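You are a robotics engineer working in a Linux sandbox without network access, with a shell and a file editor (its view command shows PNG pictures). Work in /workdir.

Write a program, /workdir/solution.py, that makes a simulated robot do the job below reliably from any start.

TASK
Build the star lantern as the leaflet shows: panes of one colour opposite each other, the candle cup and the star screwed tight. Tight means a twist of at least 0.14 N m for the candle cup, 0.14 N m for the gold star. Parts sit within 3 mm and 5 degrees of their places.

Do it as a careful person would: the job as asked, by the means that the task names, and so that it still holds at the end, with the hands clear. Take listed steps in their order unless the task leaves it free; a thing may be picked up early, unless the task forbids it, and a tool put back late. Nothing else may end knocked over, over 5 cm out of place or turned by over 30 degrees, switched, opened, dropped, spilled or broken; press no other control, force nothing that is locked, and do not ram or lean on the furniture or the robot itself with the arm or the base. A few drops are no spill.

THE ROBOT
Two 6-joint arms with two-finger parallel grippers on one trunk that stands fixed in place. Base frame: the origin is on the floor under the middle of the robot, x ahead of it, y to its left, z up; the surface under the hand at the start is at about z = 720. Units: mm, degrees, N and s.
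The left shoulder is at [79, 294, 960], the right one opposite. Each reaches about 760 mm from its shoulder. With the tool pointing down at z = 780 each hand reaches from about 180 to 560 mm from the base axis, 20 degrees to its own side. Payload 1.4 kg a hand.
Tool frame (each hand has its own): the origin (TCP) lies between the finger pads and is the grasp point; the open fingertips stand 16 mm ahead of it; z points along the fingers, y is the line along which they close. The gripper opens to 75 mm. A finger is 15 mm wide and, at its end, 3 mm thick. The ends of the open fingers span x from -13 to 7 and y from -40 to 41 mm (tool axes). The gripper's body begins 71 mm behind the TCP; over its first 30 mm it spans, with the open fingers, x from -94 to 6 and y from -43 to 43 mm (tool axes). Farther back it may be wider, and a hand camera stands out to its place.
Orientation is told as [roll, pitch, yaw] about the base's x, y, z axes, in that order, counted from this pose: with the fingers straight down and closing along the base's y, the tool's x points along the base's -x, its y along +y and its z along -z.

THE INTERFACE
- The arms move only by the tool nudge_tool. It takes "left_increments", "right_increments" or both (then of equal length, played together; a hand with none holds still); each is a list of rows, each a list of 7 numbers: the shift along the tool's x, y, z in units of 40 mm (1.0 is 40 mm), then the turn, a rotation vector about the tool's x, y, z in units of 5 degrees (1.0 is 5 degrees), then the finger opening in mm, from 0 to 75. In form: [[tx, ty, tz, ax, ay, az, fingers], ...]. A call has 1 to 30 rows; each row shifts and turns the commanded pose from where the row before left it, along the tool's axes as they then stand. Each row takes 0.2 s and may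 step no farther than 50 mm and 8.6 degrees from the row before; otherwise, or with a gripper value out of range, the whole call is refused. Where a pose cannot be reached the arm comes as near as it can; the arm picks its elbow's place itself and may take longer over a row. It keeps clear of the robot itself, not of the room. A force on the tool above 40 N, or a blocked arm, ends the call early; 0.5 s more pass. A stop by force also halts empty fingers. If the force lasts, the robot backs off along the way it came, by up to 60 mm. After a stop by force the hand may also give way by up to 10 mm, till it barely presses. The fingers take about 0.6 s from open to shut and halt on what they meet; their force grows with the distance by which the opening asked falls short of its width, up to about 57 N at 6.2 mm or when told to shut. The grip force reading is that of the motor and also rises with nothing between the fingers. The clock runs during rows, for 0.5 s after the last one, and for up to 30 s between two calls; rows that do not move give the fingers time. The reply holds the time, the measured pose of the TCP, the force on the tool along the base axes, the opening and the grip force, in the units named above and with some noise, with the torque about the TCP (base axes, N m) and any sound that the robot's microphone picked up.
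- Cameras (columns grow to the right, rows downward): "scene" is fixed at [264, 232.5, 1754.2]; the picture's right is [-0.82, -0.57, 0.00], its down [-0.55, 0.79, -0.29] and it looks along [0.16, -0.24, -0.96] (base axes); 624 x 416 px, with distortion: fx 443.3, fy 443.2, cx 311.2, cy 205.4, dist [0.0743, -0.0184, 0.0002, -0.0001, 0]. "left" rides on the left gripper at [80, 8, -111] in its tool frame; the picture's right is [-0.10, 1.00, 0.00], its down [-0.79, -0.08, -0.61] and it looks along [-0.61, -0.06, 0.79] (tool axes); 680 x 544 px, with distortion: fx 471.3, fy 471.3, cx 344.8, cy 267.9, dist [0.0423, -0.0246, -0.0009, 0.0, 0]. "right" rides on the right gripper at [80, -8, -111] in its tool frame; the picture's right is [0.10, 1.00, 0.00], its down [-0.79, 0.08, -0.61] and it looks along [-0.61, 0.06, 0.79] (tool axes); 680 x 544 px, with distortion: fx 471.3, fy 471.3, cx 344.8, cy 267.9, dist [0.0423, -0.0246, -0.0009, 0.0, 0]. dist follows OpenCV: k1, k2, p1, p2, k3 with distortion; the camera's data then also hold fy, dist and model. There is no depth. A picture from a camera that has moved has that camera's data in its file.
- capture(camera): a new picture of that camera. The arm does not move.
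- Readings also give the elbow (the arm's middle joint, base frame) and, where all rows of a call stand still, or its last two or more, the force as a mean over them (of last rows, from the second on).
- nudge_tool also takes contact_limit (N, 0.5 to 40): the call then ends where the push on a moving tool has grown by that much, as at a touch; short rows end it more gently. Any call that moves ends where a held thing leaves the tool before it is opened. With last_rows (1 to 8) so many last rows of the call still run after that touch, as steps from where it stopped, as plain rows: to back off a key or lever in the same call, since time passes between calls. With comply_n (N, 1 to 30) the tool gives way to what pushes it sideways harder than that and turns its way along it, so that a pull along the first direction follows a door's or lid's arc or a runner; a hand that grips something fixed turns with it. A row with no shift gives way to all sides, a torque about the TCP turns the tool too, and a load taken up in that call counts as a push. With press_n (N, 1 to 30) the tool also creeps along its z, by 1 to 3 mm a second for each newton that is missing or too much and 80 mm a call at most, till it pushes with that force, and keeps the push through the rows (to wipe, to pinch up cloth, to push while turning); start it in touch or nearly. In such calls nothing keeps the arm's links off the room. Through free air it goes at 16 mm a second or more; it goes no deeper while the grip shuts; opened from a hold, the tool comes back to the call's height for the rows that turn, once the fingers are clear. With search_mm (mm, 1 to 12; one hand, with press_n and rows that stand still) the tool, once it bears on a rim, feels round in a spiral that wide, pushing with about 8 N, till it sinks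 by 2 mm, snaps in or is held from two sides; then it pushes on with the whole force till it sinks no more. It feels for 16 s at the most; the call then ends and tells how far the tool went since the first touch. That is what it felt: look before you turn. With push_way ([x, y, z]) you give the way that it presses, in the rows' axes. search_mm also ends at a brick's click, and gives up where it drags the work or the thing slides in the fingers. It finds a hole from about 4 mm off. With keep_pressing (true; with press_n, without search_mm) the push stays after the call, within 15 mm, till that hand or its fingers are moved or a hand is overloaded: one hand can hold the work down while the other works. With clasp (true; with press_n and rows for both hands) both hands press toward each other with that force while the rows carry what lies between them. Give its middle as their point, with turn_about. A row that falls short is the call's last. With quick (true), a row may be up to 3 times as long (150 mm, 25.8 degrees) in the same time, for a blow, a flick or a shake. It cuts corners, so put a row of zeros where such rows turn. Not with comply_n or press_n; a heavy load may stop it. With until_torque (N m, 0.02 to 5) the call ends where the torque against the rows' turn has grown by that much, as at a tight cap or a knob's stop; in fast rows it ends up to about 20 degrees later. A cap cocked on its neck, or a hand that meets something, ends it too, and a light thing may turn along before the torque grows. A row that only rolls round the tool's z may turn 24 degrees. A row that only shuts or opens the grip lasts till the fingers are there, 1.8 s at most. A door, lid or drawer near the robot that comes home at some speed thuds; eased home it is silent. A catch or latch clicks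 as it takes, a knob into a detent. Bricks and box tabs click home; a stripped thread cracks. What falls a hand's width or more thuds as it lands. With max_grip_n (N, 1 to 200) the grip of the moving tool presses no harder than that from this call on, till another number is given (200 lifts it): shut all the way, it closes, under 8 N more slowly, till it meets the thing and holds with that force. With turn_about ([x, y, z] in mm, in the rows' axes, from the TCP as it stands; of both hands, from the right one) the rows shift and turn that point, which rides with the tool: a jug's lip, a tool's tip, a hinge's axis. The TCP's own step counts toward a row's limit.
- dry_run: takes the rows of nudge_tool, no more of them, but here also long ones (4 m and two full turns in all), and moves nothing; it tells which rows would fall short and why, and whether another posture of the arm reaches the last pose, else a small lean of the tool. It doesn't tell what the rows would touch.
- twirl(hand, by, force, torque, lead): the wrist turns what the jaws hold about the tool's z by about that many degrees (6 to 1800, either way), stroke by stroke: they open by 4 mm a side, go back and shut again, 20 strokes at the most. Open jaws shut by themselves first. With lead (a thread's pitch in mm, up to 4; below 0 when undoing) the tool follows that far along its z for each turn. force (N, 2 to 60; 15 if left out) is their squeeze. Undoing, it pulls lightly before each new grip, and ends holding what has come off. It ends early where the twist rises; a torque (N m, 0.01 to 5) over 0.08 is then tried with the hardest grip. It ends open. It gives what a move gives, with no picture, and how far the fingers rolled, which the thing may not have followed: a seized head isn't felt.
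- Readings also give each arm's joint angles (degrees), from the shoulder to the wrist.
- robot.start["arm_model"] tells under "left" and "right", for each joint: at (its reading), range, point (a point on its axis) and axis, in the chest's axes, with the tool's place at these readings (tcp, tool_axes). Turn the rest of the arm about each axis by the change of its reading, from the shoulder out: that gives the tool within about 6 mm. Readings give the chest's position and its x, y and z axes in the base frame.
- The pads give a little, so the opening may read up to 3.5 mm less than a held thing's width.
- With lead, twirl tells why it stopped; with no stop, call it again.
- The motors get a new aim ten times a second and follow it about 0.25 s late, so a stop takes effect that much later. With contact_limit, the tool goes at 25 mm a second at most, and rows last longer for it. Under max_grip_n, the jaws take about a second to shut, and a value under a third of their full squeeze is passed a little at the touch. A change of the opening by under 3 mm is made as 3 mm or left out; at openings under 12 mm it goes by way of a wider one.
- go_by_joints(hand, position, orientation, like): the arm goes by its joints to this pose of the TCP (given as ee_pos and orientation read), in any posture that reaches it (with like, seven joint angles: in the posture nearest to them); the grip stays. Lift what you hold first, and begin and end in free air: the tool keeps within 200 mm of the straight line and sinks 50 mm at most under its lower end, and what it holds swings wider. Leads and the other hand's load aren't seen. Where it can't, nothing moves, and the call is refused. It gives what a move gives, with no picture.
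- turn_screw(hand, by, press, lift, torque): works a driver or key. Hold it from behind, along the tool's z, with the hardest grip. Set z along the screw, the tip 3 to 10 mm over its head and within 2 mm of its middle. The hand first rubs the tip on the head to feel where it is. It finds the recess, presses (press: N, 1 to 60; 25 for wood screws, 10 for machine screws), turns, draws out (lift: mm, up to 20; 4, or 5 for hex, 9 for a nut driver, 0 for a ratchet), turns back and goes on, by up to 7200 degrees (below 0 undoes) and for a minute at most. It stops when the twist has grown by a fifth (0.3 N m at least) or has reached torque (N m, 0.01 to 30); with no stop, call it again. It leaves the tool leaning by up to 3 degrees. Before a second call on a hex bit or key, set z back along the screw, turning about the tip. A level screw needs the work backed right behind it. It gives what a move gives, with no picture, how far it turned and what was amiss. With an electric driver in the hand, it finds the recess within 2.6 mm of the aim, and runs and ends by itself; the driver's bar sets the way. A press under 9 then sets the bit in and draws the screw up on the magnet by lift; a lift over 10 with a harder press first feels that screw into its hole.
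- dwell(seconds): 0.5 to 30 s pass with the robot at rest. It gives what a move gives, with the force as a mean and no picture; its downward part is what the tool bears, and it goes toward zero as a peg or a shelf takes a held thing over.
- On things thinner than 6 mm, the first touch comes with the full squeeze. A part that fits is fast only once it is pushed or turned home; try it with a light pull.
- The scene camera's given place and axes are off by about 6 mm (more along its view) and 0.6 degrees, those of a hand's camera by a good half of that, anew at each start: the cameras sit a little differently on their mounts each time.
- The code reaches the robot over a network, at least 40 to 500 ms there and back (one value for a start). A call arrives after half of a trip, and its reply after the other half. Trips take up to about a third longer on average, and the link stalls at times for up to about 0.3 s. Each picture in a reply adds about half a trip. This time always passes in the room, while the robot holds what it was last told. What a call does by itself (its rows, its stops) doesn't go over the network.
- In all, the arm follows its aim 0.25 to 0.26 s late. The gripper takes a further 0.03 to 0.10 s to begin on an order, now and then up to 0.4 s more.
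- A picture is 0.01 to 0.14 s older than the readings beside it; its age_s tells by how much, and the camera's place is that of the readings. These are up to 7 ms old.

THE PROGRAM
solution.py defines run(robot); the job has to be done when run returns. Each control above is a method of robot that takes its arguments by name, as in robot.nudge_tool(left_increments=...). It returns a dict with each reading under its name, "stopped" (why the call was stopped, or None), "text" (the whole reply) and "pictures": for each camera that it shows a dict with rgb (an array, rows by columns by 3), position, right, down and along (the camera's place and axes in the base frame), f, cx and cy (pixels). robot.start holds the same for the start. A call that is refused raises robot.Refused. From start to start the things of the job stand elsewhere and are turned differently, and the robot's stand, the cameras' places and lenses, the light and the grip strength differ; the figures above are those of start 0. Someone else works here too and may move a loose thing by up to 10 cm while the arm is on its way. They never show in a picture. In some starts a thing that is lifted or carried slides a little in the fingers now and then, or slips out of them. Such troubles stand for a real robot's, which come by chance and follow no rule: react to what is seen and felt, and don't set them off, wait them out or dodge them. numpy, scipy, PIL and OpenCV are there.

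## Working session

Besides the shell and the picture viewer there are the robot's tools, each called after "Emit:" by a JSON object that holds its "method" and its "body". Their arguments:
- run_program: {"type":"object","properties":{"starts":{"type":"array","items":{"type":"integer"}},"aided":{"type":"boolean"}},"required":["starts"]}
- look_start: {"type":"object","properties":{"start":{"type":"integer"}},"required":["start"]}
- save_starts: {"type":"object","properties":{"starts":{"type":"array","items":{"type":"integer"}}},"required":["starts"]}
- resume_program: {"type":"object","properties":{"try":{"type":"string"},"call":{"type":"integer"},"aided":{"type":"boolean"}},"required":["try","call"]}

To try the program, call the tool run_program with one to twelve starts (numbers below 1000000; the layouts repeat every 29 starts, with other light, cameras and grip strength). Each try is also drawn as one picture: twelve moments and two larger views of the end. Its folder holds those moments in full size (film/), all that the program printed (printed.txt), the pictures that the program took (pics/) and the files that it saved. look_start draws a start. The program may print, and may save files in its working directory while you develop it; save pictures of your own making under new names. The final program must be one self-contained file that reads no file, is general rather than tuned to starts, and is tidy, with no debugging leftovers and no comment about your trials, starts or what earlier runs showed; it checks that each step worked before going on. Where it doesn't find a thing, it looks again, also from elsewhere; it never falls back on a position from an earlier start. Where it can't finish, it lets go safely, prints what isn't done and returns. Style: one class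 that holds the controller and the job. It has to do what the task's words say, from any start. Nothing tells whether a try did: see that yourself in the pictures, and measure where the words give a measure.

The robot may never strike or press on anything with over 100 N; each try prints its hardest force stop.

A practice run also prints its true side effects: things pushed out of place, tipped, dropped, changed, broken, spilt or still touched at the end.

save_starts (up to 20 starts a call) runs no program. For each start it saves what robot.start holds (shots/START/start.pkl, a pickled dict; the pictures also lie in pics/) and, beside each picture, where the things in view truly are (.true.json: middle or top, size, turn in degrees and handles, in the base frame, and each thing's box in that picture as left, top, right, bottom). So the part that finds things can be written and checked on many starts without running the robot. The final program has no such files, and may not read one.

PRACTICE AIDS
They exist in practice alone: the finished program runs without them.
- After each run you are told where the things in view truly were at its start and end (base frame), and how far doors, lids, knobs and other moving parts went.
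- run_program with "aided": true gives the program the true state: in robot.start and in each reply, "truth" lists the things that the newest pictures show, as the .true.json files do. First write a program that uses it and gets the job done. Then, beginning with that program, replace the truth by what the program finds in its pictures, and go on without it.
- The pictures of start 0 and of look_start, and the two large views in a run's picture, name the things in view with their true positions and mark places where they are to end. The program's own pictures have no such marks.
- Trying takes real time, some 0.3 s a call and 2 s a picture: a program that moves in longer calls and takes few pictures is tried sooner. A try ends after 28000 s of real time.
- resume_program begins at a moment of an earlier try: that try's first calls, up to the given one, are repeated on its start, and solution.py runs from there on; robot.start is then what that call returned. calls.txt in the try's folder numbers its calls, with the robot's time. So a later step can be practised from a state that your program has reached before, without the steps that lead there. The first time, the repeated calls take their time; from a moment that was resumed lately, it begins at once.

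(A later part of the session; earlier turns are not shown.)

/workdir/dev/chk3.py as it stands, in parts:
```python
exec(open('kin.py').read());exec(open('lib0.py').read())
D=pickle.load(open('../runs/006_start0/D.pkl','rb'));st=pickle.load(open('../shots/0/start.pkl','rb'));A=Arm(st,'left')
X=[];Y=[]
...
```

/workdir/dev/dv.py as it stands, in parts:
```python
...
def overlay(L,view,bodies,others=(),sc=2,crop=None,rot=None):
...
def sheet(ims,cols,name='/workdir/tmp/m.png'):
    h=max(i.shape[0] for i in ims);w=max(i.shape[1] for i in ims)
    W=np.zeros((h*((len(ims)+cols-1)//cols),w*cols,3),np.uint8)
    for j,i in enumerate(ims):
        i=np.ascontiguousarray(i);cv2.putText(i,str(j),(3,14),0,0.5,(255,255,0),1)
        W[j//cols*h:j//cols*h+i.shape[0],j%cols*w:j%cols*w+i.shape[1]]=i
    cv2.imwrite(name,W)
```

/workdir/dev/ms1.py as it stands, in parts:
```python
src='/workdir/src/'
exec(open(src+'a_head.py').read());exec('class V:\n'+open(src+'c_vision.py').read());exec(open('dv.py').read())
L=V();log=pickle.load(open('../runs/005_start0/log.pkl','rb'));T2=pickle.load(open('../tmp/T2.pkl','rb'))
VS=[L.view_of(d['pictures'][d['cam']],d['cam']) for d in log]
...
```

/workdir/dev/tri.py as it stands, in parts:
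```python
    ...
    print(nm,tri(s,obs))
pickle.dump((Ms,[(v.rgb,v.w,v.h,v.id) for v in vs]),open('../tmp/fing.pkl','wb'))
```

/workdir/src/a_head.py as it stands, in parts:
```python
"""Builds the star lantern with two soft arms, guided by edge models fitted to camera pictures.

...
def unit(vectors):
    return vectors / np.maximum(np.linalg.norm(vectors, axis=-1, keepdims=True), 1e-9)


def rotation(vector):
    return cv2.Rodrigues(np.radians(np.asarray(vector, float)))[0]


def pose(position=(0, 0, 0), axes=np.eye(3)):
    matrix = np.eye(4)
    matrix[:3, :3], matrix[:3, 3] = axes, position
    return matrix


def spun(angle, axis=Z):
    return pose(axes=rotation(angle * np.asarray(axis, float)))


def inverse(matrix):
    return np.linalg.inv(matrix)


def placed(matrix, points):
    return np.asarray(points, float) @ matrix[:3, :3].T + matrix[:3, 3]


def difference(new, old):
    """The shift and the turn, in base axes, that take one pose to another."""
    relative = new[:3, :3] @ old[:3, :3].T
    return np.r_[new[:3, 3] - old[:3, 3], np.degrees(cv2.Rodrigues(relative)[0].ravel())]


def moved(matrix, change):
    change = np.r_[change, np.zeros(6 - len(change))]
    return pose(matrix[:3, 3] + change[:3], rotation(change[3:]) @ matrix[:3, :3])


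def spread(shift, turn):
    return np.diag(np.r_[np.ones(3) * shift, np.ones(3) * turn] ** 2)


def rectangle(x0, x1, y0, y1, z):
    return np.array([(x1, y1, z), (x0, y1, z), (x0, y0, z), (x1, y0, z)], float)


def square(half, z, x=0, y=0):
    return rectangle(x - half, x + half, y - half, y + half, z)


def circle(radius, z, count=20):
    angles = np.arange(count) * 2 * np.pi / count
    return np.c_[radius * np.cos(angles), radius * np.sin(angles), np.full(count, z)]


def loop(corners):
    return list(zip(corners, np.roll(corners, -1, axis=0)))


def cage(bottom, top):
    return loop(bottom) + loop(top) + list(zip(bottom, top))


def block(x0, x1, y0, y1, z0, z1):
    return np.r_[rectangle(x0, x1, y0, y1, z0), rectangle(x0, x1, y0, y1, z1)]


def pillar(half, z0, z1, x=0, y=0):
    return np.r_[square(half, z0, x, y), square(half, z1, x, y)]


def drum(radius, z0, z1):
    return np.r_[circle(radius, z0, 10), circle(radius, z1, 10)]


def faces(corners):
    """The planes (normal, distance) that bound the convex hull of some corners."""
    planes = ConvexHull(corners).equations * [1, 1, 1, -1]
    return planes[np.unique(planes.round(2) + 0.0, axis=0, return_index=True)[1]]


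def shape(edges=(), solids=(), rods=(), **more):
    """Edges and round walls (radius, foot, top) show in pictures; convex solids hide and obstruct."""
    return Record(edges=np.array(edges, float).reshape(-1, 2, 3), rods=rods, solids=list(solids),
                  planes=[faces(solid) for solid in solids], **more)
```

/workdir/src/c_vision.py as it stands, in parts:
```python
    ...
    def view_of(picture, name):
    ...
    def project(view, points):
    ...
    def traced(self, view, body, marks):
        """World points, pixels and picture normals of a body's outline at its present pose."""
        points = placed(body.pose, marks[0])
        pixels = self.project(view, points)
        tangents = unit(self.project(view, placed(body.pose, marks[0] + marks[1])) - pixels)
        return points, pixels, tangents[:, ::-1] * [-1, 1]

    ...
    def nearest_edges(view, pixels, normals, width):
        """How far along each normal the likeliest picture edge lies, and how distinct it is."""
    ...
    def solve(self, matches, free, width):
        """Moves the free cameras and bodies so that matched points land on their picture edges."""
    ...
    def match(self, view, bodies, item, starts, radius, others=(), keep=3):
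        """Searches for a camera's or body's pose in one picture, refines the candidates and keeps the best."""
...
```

View /workdir/tmp/m.png

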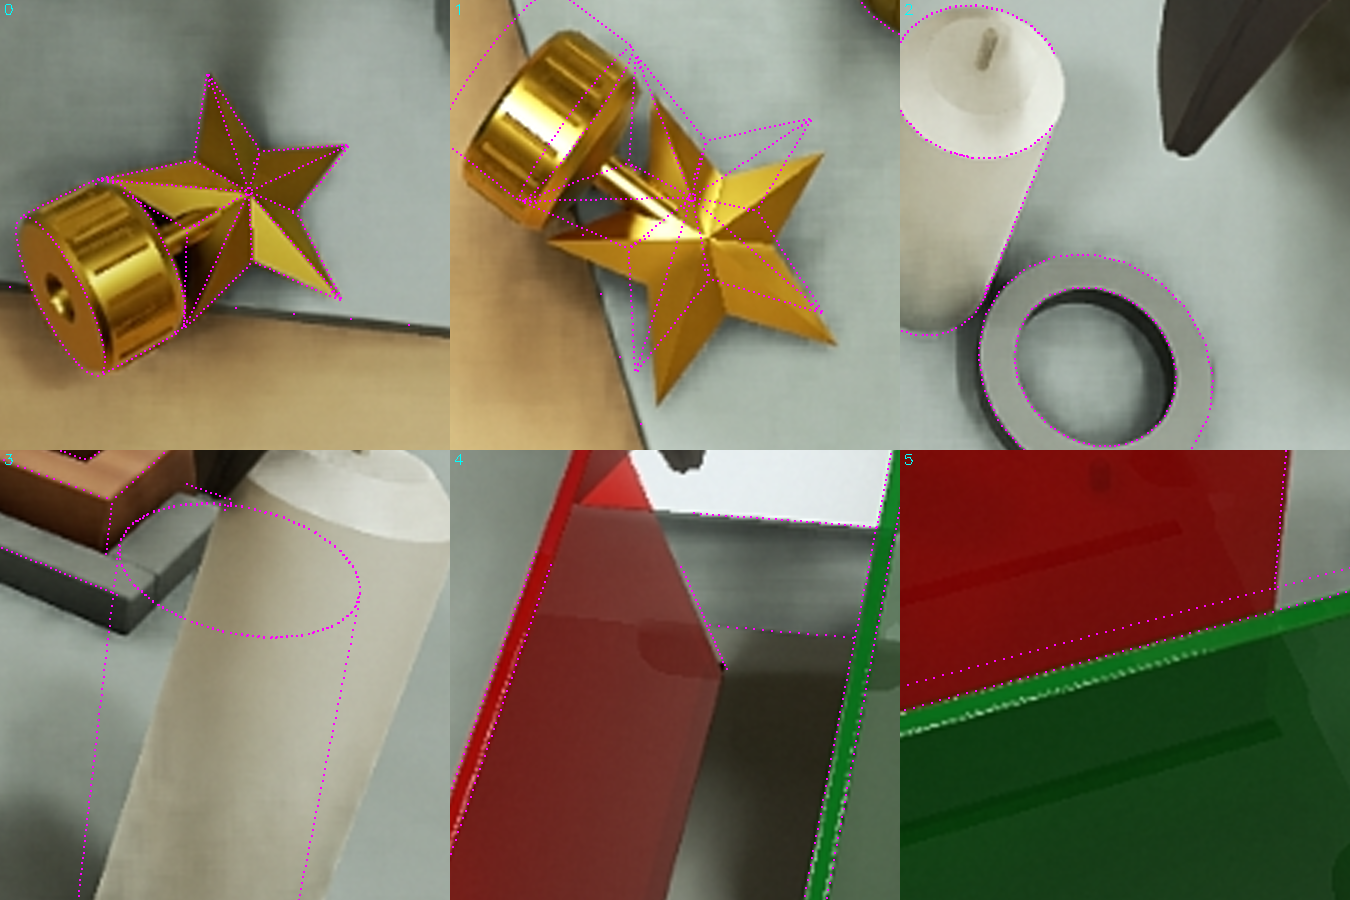

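```bash
cd /workdir/dev && cat > fg.py <<'E'
src='/workdir/src/'
exec(open(src+'a_head.py').read());exec('class V:\n'+open(src+'c_vision.py').read());exec(open('dv.py').read())
L=V();Ms,pics=pickle.load(open('../tmp/fing.pkl','rb'))
st=pickle.load(open('../shots/0/start.pkl','rb'))
VS=[]
for rgb,w,h,i in pics:
    v=L.view_of({**st['pictures'][h],'rgb':rgb},h);v.pose=v.guess=Ms[h].copy();v.spread=spread(2.2,.25);v.w=w;v.id=i;VS.append(v)
C=np.array([(9,25.6,-56),(7,18,-33),(4,10.4,-11),(6,6.5,1),(8.4,2.4,13.2),(8.4,0.2,14),(0,0.2,10),(-6.8,0.4,3.8),(-25,1.8,-13),(-43,3.3,-29.5)],float)
def fshape(C,w): return shape([e for s in(-1,1) for K in[(C+[0,w/2,0])*[1,s,1]] for e in zip(K[:-1],K[1:])])
def bod(v): return Record(shape=fshape(C,v.w),pose=np.eye(4))
for v in VS:
    if v.w>20: L.match(v,[bod(v)],v,[v.pose],20,keep=1)
VS=[v for v in VS if v.w>20]
for wd in (4,3,2,1.5,1,1,1):
    ids=sorted({v.id for v in VS});n=C.size+6*len(ids);N=np.zeros((n,n));g=np.zeros(n)
    for v in VS:
        if wd==4: v.pose=[u for u in VS if u.id==v.id][0].pose
        b=bod(v);E=b.shape.edges;u=np.linspace(.1,.9,8);pts=lambda E:(E[:,None,0]+u[:,None]*(E[:,1]-E[:,0])[:,None]).reshape(-1,3)
        m=(pts(E),np.repeat(unit(E[:,1]-E[:,0]),8,0));_,px,nn=L.traced(v,b,m);o,w=L.nearest_edges(v,px,nn,wd)
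        w=w*np.repeat(np.minimum(np.linalg.norm(E[:,1]-E[:,0],axis=1)/10,1),8)/(1+(2*o/wd)**2)*(px[:,0]>4)*(px[:,0]<675)
        J=np.zeros((len(o),n))
        for k in range(C.size):
            D=C.copy();D.flat[k]+=.05;J[:,k]=((L.project(v,pts(fshape(D,v.w).edges))-px)*nn).sum(1)/.05
        T=v.pose;s=C.size+6*ids.index(v.id)
        for k in range(6):
            v.pose=moved(T,np.eye(6)[k]*.02);J[:,s+k]=((L.project(v,m[0])-px)*nn).sum(1)/.02
        v.pose=T;N+=J.T@(J*w[:,None]);g+=J.T@(o*w)
    for j,i in enumerate(ids):
        v=[u for u in VS if u.id==i][0];s=slice(C.size+6*j,C.size+6*j+6);I=np.linalg.inv(v.spread);N[s,s]+=I;g[s]+=I@difference(v.guess,v.pose)
    N[:C.size,:C.size]+=np.eye(C.size)*2;x=np.linalg.solve(N,g);C=C+x[:C.size].reshape(-1,3)
    for v in VS: s=C.size+6*ids.index(v.id);v.pose=moved(v.pose,x[s:s+6])
print(C.round(1).tolist())
D=np.array([difference(v.pose,v.guess) for v in VS]);print(D[:8],D.mean(0),D.std(0))
sc=[]
for v in VS:
    T=v.pose;v.pose=v.guess;L.match(v,[bod(v)],v,[v.pose],20,keep=2);sc.append((v.score,*placed(T@inverse(v.pose),[0,0,0])))
sc=np.array(sc);print(np.sort(sc[:,0])[[0,1,2,5,30]],np.abs(sc[:,1:]).max(0))
print(Ms)
sheet([overlay(L,VS[i],[bod(VS[i])],sc=1) for i in(0,2,10,11)],2)
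E
time python3 fg.py
```

```text
[[9.3, 24.1, -56.5], [8.6, 15.8, -34.5], [8.1, 7.6, -13.7], [8.0, 5.1, 0.7], [7.8, 3.0, 13.5], [7.8, 0.2, 12.5], [-2.6, 0.2, 12.7], [-13.9, 0.3, 1.1], [-24.5, 0.8, -11.4], [-41.9, 2.1, -30.7]]
[[ 1.89  2.12 -2.41 -0.03 -0.53  0.2 ]
 [ 1.89  2.12 -2.41 -0.03 -0.53  0.2 ]
 [ 1.89  2.12 -2.41 -0.03 -0.53  0.2 ]
 [ 1.    3.27  4.06 -0.05  0.36  0.3 ]
 [ 1.    3.27  4.06 -0.05  0.36  0.3 ]
 [ 1.    3.27  4.06 -0.05  0.36  0.3 ]
 [ 1.63  3.76 -2.26 -0.11 -0.13  0.01]
 [ 1.21 -1.08 -2.62 -0.14 -0.16  0.05]] [-0.05  0.4   0.35 -0.03 -0.    0.02] [2.17 2.07 2.64 0.13 0.22 0.14]
[0.45 0.46 0.48 0.49 0.9 ] [5.82 5.41 9.6 ]
{'left': array([[  -0.1 ,   -0.79,   -0.61,   80.39],
       [   1.  ,   -0.08,   -0.06,    7.91],
       [   0.  ,   -0.61,    0.79, -110.43],
       [   0.  ,    0.  ,    0.  ,    1.  ]]), 'right': array([[   0.1 ,   -0.79,   -0.61,   80.36],
       [   1.  ,    0.08,    0.06,   -7.84],
       [   0.  ,   -0.61,    0.79, -109.88],
       [   0.  ,    0.  ,    0.  ,    1.  ]])}
real	0m31.154s
user	0m25.826s
sys	0m10.351s
```

View /workdir/tmp/m.png

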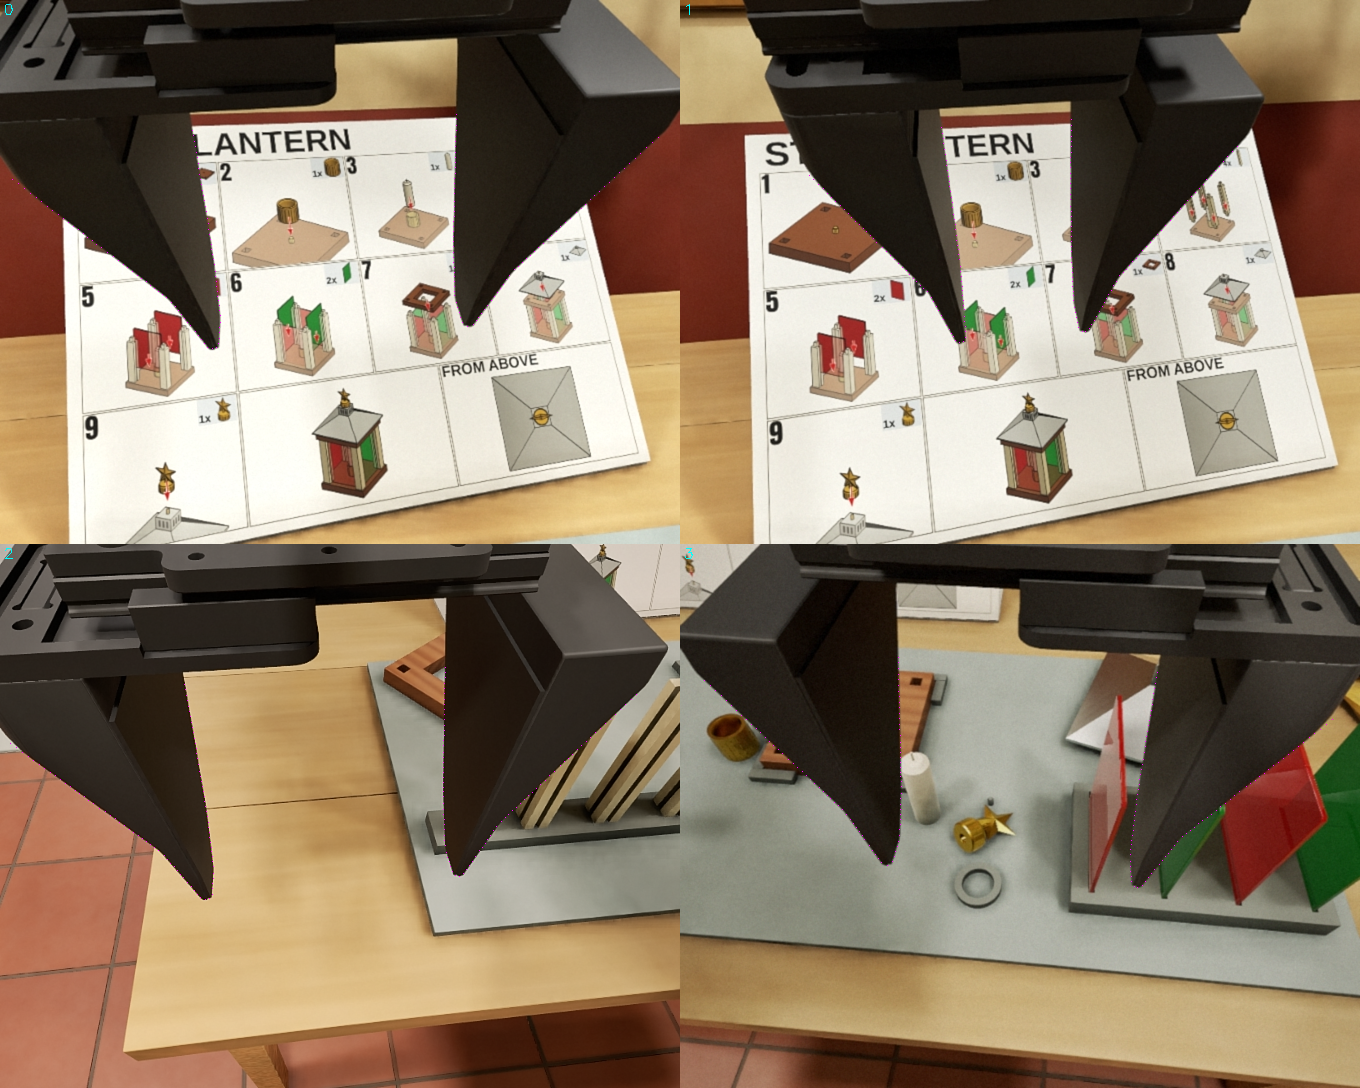

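```bash
cd /workdir/src && cat > b_kin.py <<'E'

    # ---------------------------------------------------------------- kinematics
    # Joint angles are counted alike for both arms: azimuth, three pitches, wrist yaw and wrist roll.

    @staticmethod
    def links(arm, joints):
        """The frames at shoulder, elbow, wrist pitch, wrist centre and tool, for any number of postures."""
        angles = np.radians(joints)
        frames, here = [], pose(arm.foot)
        for angle, (a, b), offset in zip(np.moveaxis(angles, -1, 0), HINGES, LINKS):
            step = np.tile(np.eye(4), np.shape(angle) + (1, 1))
            step[..., a, a] = step[..., b, b] = np.cos(angle)
            step[..., b, a], step[..., a, b], step[..., :3, 3] = np.sin(angle), -np.sin(angle), offset
            here = here @ step
            frames.append(here)
        return np.array(frames[1:5] + [here @ FLANGE])

    def forward(self, arm, joints):
        return self.links(arm, joints)[-1]

    @staticmethod
    def backward(arm, tools):
        """The joint angles of tool poses; NaN where they are out of reach."""
        wrist = tools @ inverse(FLANGE)
        x, y, z = np.moveaxis(wrist[..., :3, 3] - arm.foot, -1, 0)
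        azimuth = np.arctan2(y, x)
        cos, sin = np.cos(azimuth)[..., None], np.sin(azimuth)[..., None]
        out, side = cos * wrist[..., 0, :3] + sin * wrist[..., 1, :3], cos * wrist[..., 1, :3] - sin * wrist[..., 0, :3]
        pitch = np.arctan2(out[..., 2], wrist[..., 2, 2])
        out, up = np.hypot(x, y) - LINKS[1][0] - LINKS[4][2] * np.sin(pitch), z - LINKS[4][2] * np.cos(pitch)
        upper, fore = LINKS[2][2], np.linalg.norm(LINKS[3])
        bend = (out ** 2 + up ** 2 - upper ** 2 - fore ** 2) / (2 * upper * fore)
        bend = np.arccos(np.where(np.abs(bend) < 1, bend, np.nan))
        shoulder = np.arctan2(out, up) - np.arctan2(fore * np.sin(bend), upper + fore * np.cos(bend))
        elbow = bend - np.arctan2(LINKS[3][0], LINKS[3][2])
        wrist_pitch = (pitch - shoulder - elbow + 1.5 * np.pi) % (2 * np.pi) - 1.5 * np.pi
        return np.degrees(np.stack([azimuth, shoulder, elbow, wrist_pitch, -np.arcsin(np.clip(side[..., 2], -1, 1)),
                                    np.arctan2(side[..., 0], side[..., 1])], -1))

    def jacobian(self, arm, joints, point):
        """How a point that rides on the tool shifts and turns per degree of each joint."""
        shoulder, elbow, pitch, centre, tool = self.links(arm, joints)
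        axes = np.array([Z, shoulder[:3, 1], elbow[:3, 1], pitch[:3, 1], centre[:3, 0], centre[:3, 2]])
        origins = np.array([arm.foot, shoulder[:3, 3], elbow[:3, 3], pitch[:3, 3], centre[:3, 3], centre[:3, 3]])
        return np.c_[np.radians(np.cross(axes, point - origins)), axes].T
E
cat > a_const.py <<'E'


# The arm: each joint's plane of turning and its offset from the joint before, and the tool on the last one.
HINGES = [(0, 1), (2, 0), (2, 0), (2, 0), (1, 2), (0, 1)]
LINKS = np.array([(0, 0, 0), (20, 0, 0), (0, 0, 264), (245, 0, 60), (0, 0, -74), (0, 0, 0)], float)
FLANGE = pose((-44, 0, -166.35), DOWN)
E
cd ../dev && cat > ms4.py <<'E'
exec(open('ms2.py').read().split('\nif __name__')[0])
exec(open(src+'a_const.py').read());exec('class K:\n'+open(src+'b_kin.py').read());K=K()
P1,BP,VP=pickle.load(open('../tmp/ms2.pkl','rb'));Ms=pickle.load(open('../tmp/fing.pkl','rb'))[0]
MT={'left':moved(Ms['left'],[1.89,2.12,-2.41,-.03,-.53,.2]),'right':moved(Ms['right'],[1,3.27,4.06,-.05,.36,.3])}
for i,(d,T) in enumerate(zip(log,VP)):
    h=d['cam']
    if h=='scene': continue
    s=1 if h=='right' else -1
    A=Record(foot=np.array([60,-300*s,960.]));q=(np.array(d[h+'_joint angles'])[[0,1,3,4,5,6]]-[0,0,90,90,90,0])*[s,1,1,1,-s,-s]
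    F=K.forward(A,q);tool=T@inverse(MT[h]);J=K.jacobian(A,q,F[:3,3]);e=difference(tool,F)
    print(i,h[0],q.round(0),'dq',np.linalg.solve(J,e),'e',e, round(np.abs(K.backward(A,F)-q).max(),3),np.abs(F[:3,3]-d[h+'_ee_pos']).max().round(1))
E
python3 ms4.py
```

```text
0 l [-18.  34. -26.  -9.  -0.  18.] dq [ 0.43  0.24  0.17 -0.77 -1.26 -0.75] e [ 2.29 -1.05 -2.37 -1.29  0.06 -0.34] 0.0 0.4
1 l [-26.  42. -35. -21.  -0.  -2.] dq [ 0.49  0.34  0.05 -0.43 -0.99 -0.59] e [ 2.07  0.64 -2.74 -0.75  0.32 -0.33] 0.0 0.2
2 l [-30.  57. -36. -46.  -0.  -0.] dq [ 0.29  0.77 -0.73 -0.16 -0.6  -0.55] e [ 2.84  0.07 -3.02 -0.34  0.05 -0.46] 0.0 0.4
3 l [-30.  58. -34. -50.   0.  -0.] dq [ 0.24  0.97 -1.29  0.33 -0.55 -0.44] e [ 2.74 -0.31 -2.48 -0.25  0.16 -0.4 ] 0.0 0.4
4 l [-23.  58. -28. -51. -21. -42.] dq [-0.15  0.66 -0.68  0.08 -0.55 -0.34] e [ 0.14 -3.11 -2.33 -0.4   0.11 -0.64] 0.0 0.3
5 l [-34.  58. -22. -69.  20.  26.] dq [ 0.86  0.7  -0.74  0.14 -1.62 -1.01] e [ 3.36  3.27 -3.63 -0.46  0.85 -0.81] 0.0 0.5
6 l [-31.  59. -24. -75.   1.   1.] dq [ 0.2   0.85 -1.37  0.75 -1.   -0.62] e [ 1.55 -1.28 -1.77 -0.19  0.4  -0.92] 0.0 0.2
7 l [-26.  51. -35. -33.  -1.  -4.] dq [ 0.16  0.77 -0.58 -0.01 -0.96 -0.51] e [ 0.9  -1.56 -3.66 -0.61  0.48 -0.62] 0.0 0.1
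8 l [-12.  33. -21. -35.  -3.  -7.] dq [ 0.22  0.41 -0.24 -0.13 -1.16 -0.64] e [ 1.25 -1.41 -1.76 -0.8   0.18 -0.82] 0.0 0.6
9 l [ -3.  55. -33. -41.   1.   2.] dq [ 0.34  0.98 -1.31  0.38 -1.42 -0.78] e [ 2.52 -0.53 -2.32 -1.08  0.12 -0.86] 0.0 0.3
10 l [ -0.  54. -18. -58. -17. -34.] dq [ 4.14  2.43 -6.58  8.23  6.46 -1.7 ] e [ 0.4  57.62  1.05  6.6   3.58  5.05] 0.0 0.3
11 l [-11.  32. -19. -37.  -4.  -9.] dq [ 0.62  0.49 -0.2  -0.14 -1.33 -0.76] e [ 1.69  1.53 -2.49 -0.88  0.27 -0.6 ] 0.0 0.1
12 l [ -9.  33. -18. -17.  -1.   7.] dq [ 0.41  0.42 -0.1  -0.62 -1.44 -0.92] e [ 2.72 -1.17 -2.44 -1.43 -0.1  -0.57] 0.0 0.2
13 l [-10.  21.   4. -34. -16. -57.] dq [ 0.12  0.2   0.14 -0.5  -0.88 -0.33] e [ 1.14 -1.9  -1.59 -0.85 -0.11 -0.33] 0.0 0.5
14 l [ 10.  21.   5. -35.  16.  58.] dq [ 0.95  0.1   0.26 -0.78 -1.82 -1.51] e [ 0.5   1.54 -1.98 -1.55 -0.25 -0.76] 0.0 0.4
15 l [  0.  22.  -1. -31.   1.   1.] dq [ 0.81  0.44 -0.26 -0.34 -1.29 -0.8 ] e [ 2.45  2.08 -1.51 -1.12 -0.16 -0.22] 0.0 0.2
16 l [  0.  -8.  40. -71.   1.   1.] dq [ 0.79  0.64 -0.51 -0.02 -1.38 -0.78] e [ 2.3   1.31 -0.43 -0.59  0.12 -0.68] 0.0 0.6
17 l [-14.  -0.  58. -98.   8.  10.] dq [ 1.08  0.5  -0.6   0.06 -1.81 -1.11] e [ 2.87  0.95  0.01 -0.65  0.28 -0.92] 0.0 0.5
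18 l [-12.   1.  25. -46.   4.  10.] dq [ 0.57  0.35 -0.14 -0.43 -1.38 -1.  ] e [ 2.1  -0.54 -0.89 -0.95  0.06 -0.84] 0.0 0.1
19 l [ 24.  20.  -4. -16.   1. -23.] dq [ 0.26  0.34 -0.04 -0.7  -1.27 -0.73] e [ 3.66 -0.22 -2.48 -0.99 -0.87 -0.48] 0.0 0.2
20 r [ -0.  34. -19. -16.   0.   1.] dq [ 0.04  0.91 -1.46  2.11  1.75  0.6 ] e [-3.02  4.91  1.15  1.74  1.56  0.68] 0.0 0.1
21 r [  7.  25.   0. -31.  12.  61.] dq [-1.81  1.5  -2.11  3.58  2.36  2.4 ] e [-3.61 -6.45 -0.56  1.8   2.7   0.75] 0.0 0.2
22 r [  1.  34. -19. -16.   1.   1.] dq [ 0.42  1.34 -3.24  3.31  3.85 -3.41] e [-0.91 16.53  5.98  3.89  1.49 -2.93] 0.0 0.1
23 r [  4.  48. -23. -52.  12.  22.] dq [-1.1   1.08 -2.06  3.69  2.05  1.69] e [-5.82 -5.92 -2.29  0.91  2.44  1.3 ] 0.0 0.4
24 r [ 15.  47. -31. -39.  11.  22.] dq [ 0.71  3.33 -5.81  5.38  1.67  0.15] e [-4.35 10.4  -2.71  0.68  3.15  1.49] 0.0 0.3
25 r [ 27.  48. -37. -12.   0.  -6.] dq [-1.14  2.17 -4.03  4.18  1.65  1.81] e [-0.79 -6.1   2.5   0.41  2.79  0.7 ] 0.0 0.1
26 r [ 31.  46. -18. -26.   0. -30.] dq [-1.14  2.25 -3.65  4.32  1.27  1.6 ] e [-0.3  -6.51  1.39 -0.34  3.19  0.42] 0.0 0.4
27 r [ 33.  45.  -8. -27.   5. -32.] dq [-2.11 -0.1  -1.9   3.64  2.98  3.2 ] e [ 1.12 -7.26 12.63  2.21  3.04  0.49] 0.0 0.2
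28 r [ 40.  32.   9. -48.   4.  28.] dq [-2.51  3.98 -8.24 10.85  2.53  2.92] e [  4.73 -10.37   7.64  -2.45   6.26   0.67] 0.0 0.4
29 r [ 36.  23.  29. -85.  -3.  -4.] dq [-1.34  1.   -0.73  2.8   2.43  2.53] e [-4.31 -8.85 -7.94 -1.37  2.96  2.1 ] 0.0 0.5
30 r [ 28.  36. -23. -24.  -2.  -6.] dq [-0.82  1.65 -2.91  4.05  1.64  1.96] e [-3.94 -5.34  0.99 -0.25  3.1   1.42] 0.0 0.3
31 r [-24.  23.  -7. -16.  -1.  23.] dq [ 0.52  0.6  -0.93  2.01  2.14  0.31] e [-0.22  9.93  0.85  2.64  0.69  0.83] 0.0 0.4
```

```bash
cd /workdir/src
cat > a_parts.py <<'E'


def board_shape():
    """The board with its racks, holders and corner brackets. Its origin lies under the middle of the base."""
    racks = [block(-148, -112, 176, 404, 0, 13.7), block(-175, -65, -400.3, -209.3, 0, 19.9)]
    edges = loop(rectangle(-214.8, 124.8, -419.8, 419.8, 0))
    edges += [edge for rack in racks for edge in cage(rack[:4], rack[4:])]
    edges += [edge for radius in (12.5, 18.1) for edge in loop(circle(radius, 7) + (-159.8, -139.8, 0))]
    solids = racks + [drum(18, 0, 7) + (-160, -140, 0), pillar(2.5, 0, 6, -80, -140), block(-215, 125, -420, 420, -9, 0)]
    for signs in SQUARE:
        corners = np.array([(66, 36), (75.7, 36), (75.7, 75.7), (36, 75.7), (36, 66)]) * signs
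        top = np.c_[corners, np.full(5, 7.7)]
        edges += loop(top)[:4] + loop(top * (1, 1, 0))[:4]
        solids += [block(top[2, 0], end[0], top[2, 1], end[1], 0, 8) for end in top[::4]]
    return shape(edges, solids)


def plate_edges(hole):
    holes = [edge for corner in 50 * SQUARE for z in (0.3, 17.7) for edge in loop(square(hole, z, *corner))]
    return cage(square(64.9, 0.3), square(64.9, 17.7)) + holes


def post_shape():
    """A post with tenons at both ends and grooves in its -x and +y faces."""
    edges = cage(square(9.9, 14), square(9.9, 142)) + cage(square(5, 1), square(5, 155))
    for side in (-2.05, 2.05):
        edges += [((-9.9, side, 14), (-9.9, side, 142)), ((side, 9.9, 14), (side, 9.9, 142))]
    return shape(edges, [pillar(9.9, 14, 142), pillar(5, 0.5, 155.5)], colour='post', middle=78)


def star_shape():
    angles, radii = np.arange(10) * np.pi / 5, np.tile([22, 9.5], 5)
    rim, hubs = np.c_[radii * np.sin(angles), 0 * angles, 33 + radii * np.cos(angles)], [(0, 5, 33), (0, -5, 33)]
    edges = loop(rim) + loop(circle(12.9, 1.2)) + loop(circle(12.9, 14.8))
    edges += [(corner, hub) for corner in rim[::2] for hub in hubs]
    points = [np.r_[rim[[n - 1, n, n + 1]], hubs] for n in range(0, 10, 2)]
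    return shape(edges, [drum(13, 0.5, 15.5)] + points, [(12.9, 1.2, 14.8)], colour='brass', middle=22)


def pane_shape(colour):
    corners = block(-44, 44, -1.45, 1.45, 0, 127)
    return shape(cage(corners[:4], corners[4:]), [corners], colour=colour, middle=63.5)


SHAPES = {
    'board': board_shape(),
    'base': shape(plate_edges(5.5) + loop(circle(3, 27, 8)), [pillar(64.9, 0, 17.7), drum(3, 17, 27)], [(3, 18, 27)],
                  colour='wood', middle=9),
    'cup': shape(loop(circle(16, 0.2)) + loop(circle(16, 29.8)) + loop(circle(13, 29.8)), [drum(16, 0, 29.8)],
                 [(16, 0, 30)], colour='brass', middle=15),
    'candle': shape(loop(circle(11, 0)) + loop(circle(11, 68.5)), [drum(11, 0, 68.5), drum(7, 68, 72), drum(1, 72, 80)],
                    [(11, 0, 68.5)], colour='wax', middle=36),
    'post': post_shape(),
    'red pane': pane_shape('red'),
    'green pane': pane_shape('green'),
    'frame': shape(plate_edges(5.8) + cage(square(35.2, 0.3), square(35.2, 17.7)),
                   [placed(spun(90 * n), block(35.2, 64.9, -64.9, 64.9, 0.3, 17.7)) for n in range(4)],
                   colour='wood', middle=9),
    'roof': shape(cage(square(72.4, 12), square(14.9, 47)) + cage(square(14.9, 47), square(14.9, 69))[4:]
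                  + loop(circle(3, 77.5, 8)),
                  [np.r_[square(72.4, 10), square(72.4, 12), square(14.9, 47)], pillar(14.9, 47, 69),
                   pillar(34, 0, 10), drum(3, 69, 77.5)], [(3, 69, 77.5)], colour='tin', middle=30),
    'star': star_shape(),
}
E
cd ../dev && cat > off.py <<'E'
src='/workdir/src/'
for f in ('a_head','a_const','a_parts'): exec(open(src+f+'.py').read())
exec('class V:\n'+open(src+'b_kin.py').read()+open(src+'c_vision.py').read());exec(open('/workdir/dev/dv.py').read())
import json
L=V()
KIND={'short candle':'candle','grooved post':'post','red pane':'red pane','green pane':'green pane','top frame':'frame','tin roof':'roof','candle cup':'cup','gold star':'star'}
def body(k,T,sp=spread(1,1)): return Record(kind=k,shape=SHAPES[k],pose=T,guess=T,spread=sp)
def truth(n):
    seen={}
    for c in('scene','left','right'):
        for t in json.load(open(f'/workdir/shots/{n}/pics/000_{c}.true.json'))['things']: seen[(t['name'],tuple(t['centre']))]=t
    return list(seen.values())
def true_bodies(n):
    th=truth(n);out=[]
    p=min((t['centre'] for t in th if t['name']=='grooved post'),key=lambda c:c[1]);B=np.array([p[0]+130,p[1]-200,729])
    out=[body('board',pose(B)),body('base',pose(B))]
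    for t in th:
        if t['name'] not in KIND: continue
        k=KIND[t['name']];R=rotation([0,0,0 if k=='post' else t['yaw']])@rotation([t['tilt'] if k=='star' else 0,0,0])
        out.append(body(k,pose(np.array(t['centre'])-R[:,2]*t['size'][2]/2,R)))
    return out
E
cat > sc1.py <<'E'
exec(open('off.py').read())
ims=[];COL={};res={}
for n in range(29):
    st=pickle.load(open(f'../shots/{n}/start.pkl','rb'));bs=true_bodies(n)
    v=L.view_of(st['pictures']['scene'],'scene');v.guess=v.pose;v.spread=spread(6,.5);t=time.time()
    s=L.match(v,bs,v,[v.pose@spun(a) for a in(-.7,0,.7)],12);res[n]=v.pose
    print(n,round(s,2),v.marks,difference(v.pose,v.guess),v.pose[:3,3].round(),round(time.time()-t,2),sorted({t['name'] for t in truth(n)}-set(KIND)-{'lantern board','lantern base'}))
    B=bs[0].pose[:3,3];gx,gy=np.mgrid[420:-380:-3.,600:-660:-3.]
    u=L.project(v,np.stack([gx,gy,0*gx-4],-1)+B).astype(np.float32);ims.append(cv2.remap(v.image,u,None,1)[...,::-1].astype(np.uint8))
pickle.dump(res,open('../tmp/scenecams.pkl','wb'))
sheet(ims[:15],4,'../tmp/m.png');sheet(ims[15:],4,'../tmp/m2.png')
E
python3 sc1.py
```

```text
0 0.74 1207 [-6.87  5.01  9.96  0.23  0.21 -0.57] [ 257.  238. 1764.] 1.52 ['yellow t-shirt']
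1 0.7 1196 [-4.03 -0.61 -2.08 -0.16 -0.23 -0.03] [ 297.   36. 1922.] 1.27 []
2 0.76 1127 [-3.97 -0.35 -8.12 -0.27  0.2  -0.04] [ 103.    5. 2168.] 1.23 []
3 0.66 1123 [-4.59  4.5  -5.12 -0.01  0.16  0.25] [ 288. -124. 1810.] 1.22 []
4 0.77 962 [ 0.88 -3.35 -2.18  0.14 -0.5  -0.3 ] [ 244.  141. 1877.] 1.18 []
5 0.71 1199 [ 0.21 -4.29  7.32 -0.01 -0.41 -0.3 ] [ 322.   17. 1898.] 1.27 []
6 0.79 1170 [-3.31  3.55  8.01 -0.56 -0.07  0.15] [  88.   38. 1891.] 1.24 []
7 0.78 1135 [-4.35 -1.84  1.84  0.37 -0.51  0.08] [ -10.  169. 2149.] 1.25 []
8 0.76 1153 [-4.79 -0.6   6.73  0.22 -0.14  0.42] [  39. -229. 2166.] 1.23 []
9 0.63 1261 [-0.86 -6.55  8.06 -0.17  0.67 -0.11] [ 287. -689. 1433.] 1.29 []
10 0.75 943 [-2.17 -3.56 -3.5  -0.45 -0.64 -0.25] [ 240.   95. 1878.] 1.17 []
11 0.76 995 [-0.67  0.51  4.32  0.33  0.08 -0.48] [ 268.   44. 1911.] 1.2 []
12 0.7 1224 [-5.98 -1.18  6.03  0.36 -0.45 -0.24] [ 341.  -42. 1854.] 1.27 []
13 0.75 1071 [-1.48  1.89 12.6  -0.08 -0.06  0.02] [ 334. -277. 1862.] 1.22 []
14 0.7 1088 [-1.1  -4.08  2.24  0.29 -0.27  0.16] [  99.   87. 2241.] 1.21 []
15 0.7 1214 [-2.29 -3.71 -1.46  0.19  0.1  -0.08] [ 334. -133. 1849.] 1.24 []
16 0.75 988 [-6.34 -5.05  7.7  -0.16 -0.55  0.29] [ 196. -118. 1838.] 1.18 []
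17 0.71 1143 [-8.12  2.97 -1.81  0.17  0.35 -0.11] [ 198.  -80. 2174.] 1.22 []
18 0.76 1047 [-1.11 -0.83 -8.2  -0.16  0.06 -0.15] [ 307.   16. 1860.] 1.19 []
19 0.74 1075 [-3.94 -4.35 -5.14  0.08 -0.43 -0.02] [ 233.  223. 1847.] 1.24 []
20 0.76 1127 [-5.42 -1.01  9.43 -0.19 -0.29 -0.39] [ 280.  767. 2032.] 1.25 []
21 0.73 1187 [-2.43  2.63 -1.99 -0.25 -0.57  0.65] [ 305. -248. 1868.] 1.25 []
22 0.71 1110 [  1.41  -0.5  -11.03  -0.02  -0.12  -0.24] [ 272.  -32. 1875.] 1.22 []
23 0.74 1008 [-7.73  1.27  3.37  0.37  0.48  0.21] [ 296.  179. 1840.] 1.18 []
24 0.76 921 [ 1.79 -0.35 -1.87  0.02 -0.54 -0.43] [ 246.   87. 1864.] 1.17 []
25 0.75 1042 [ 1.81  2.44  1.07 -0.33 -0.26  0.17] [ 213.  -39. 1844.] 1.2 []
26 0.74 1094 [-1.86 -3.51 -3.83  0.09  0.33 -0.27] [ -49. -171. 2190.] 1.25 []
27 0.78 1073 [-0.06  3.03 -3.17  0.32 -0.14  0.43] [ 240.   39. 1845.] 1.21 []
28 0.76 1097 [-5.89 -1.09 -2.35 -0.09 -0.45 -0.33] [ 249. -217. 1878.] 1.22 []
```

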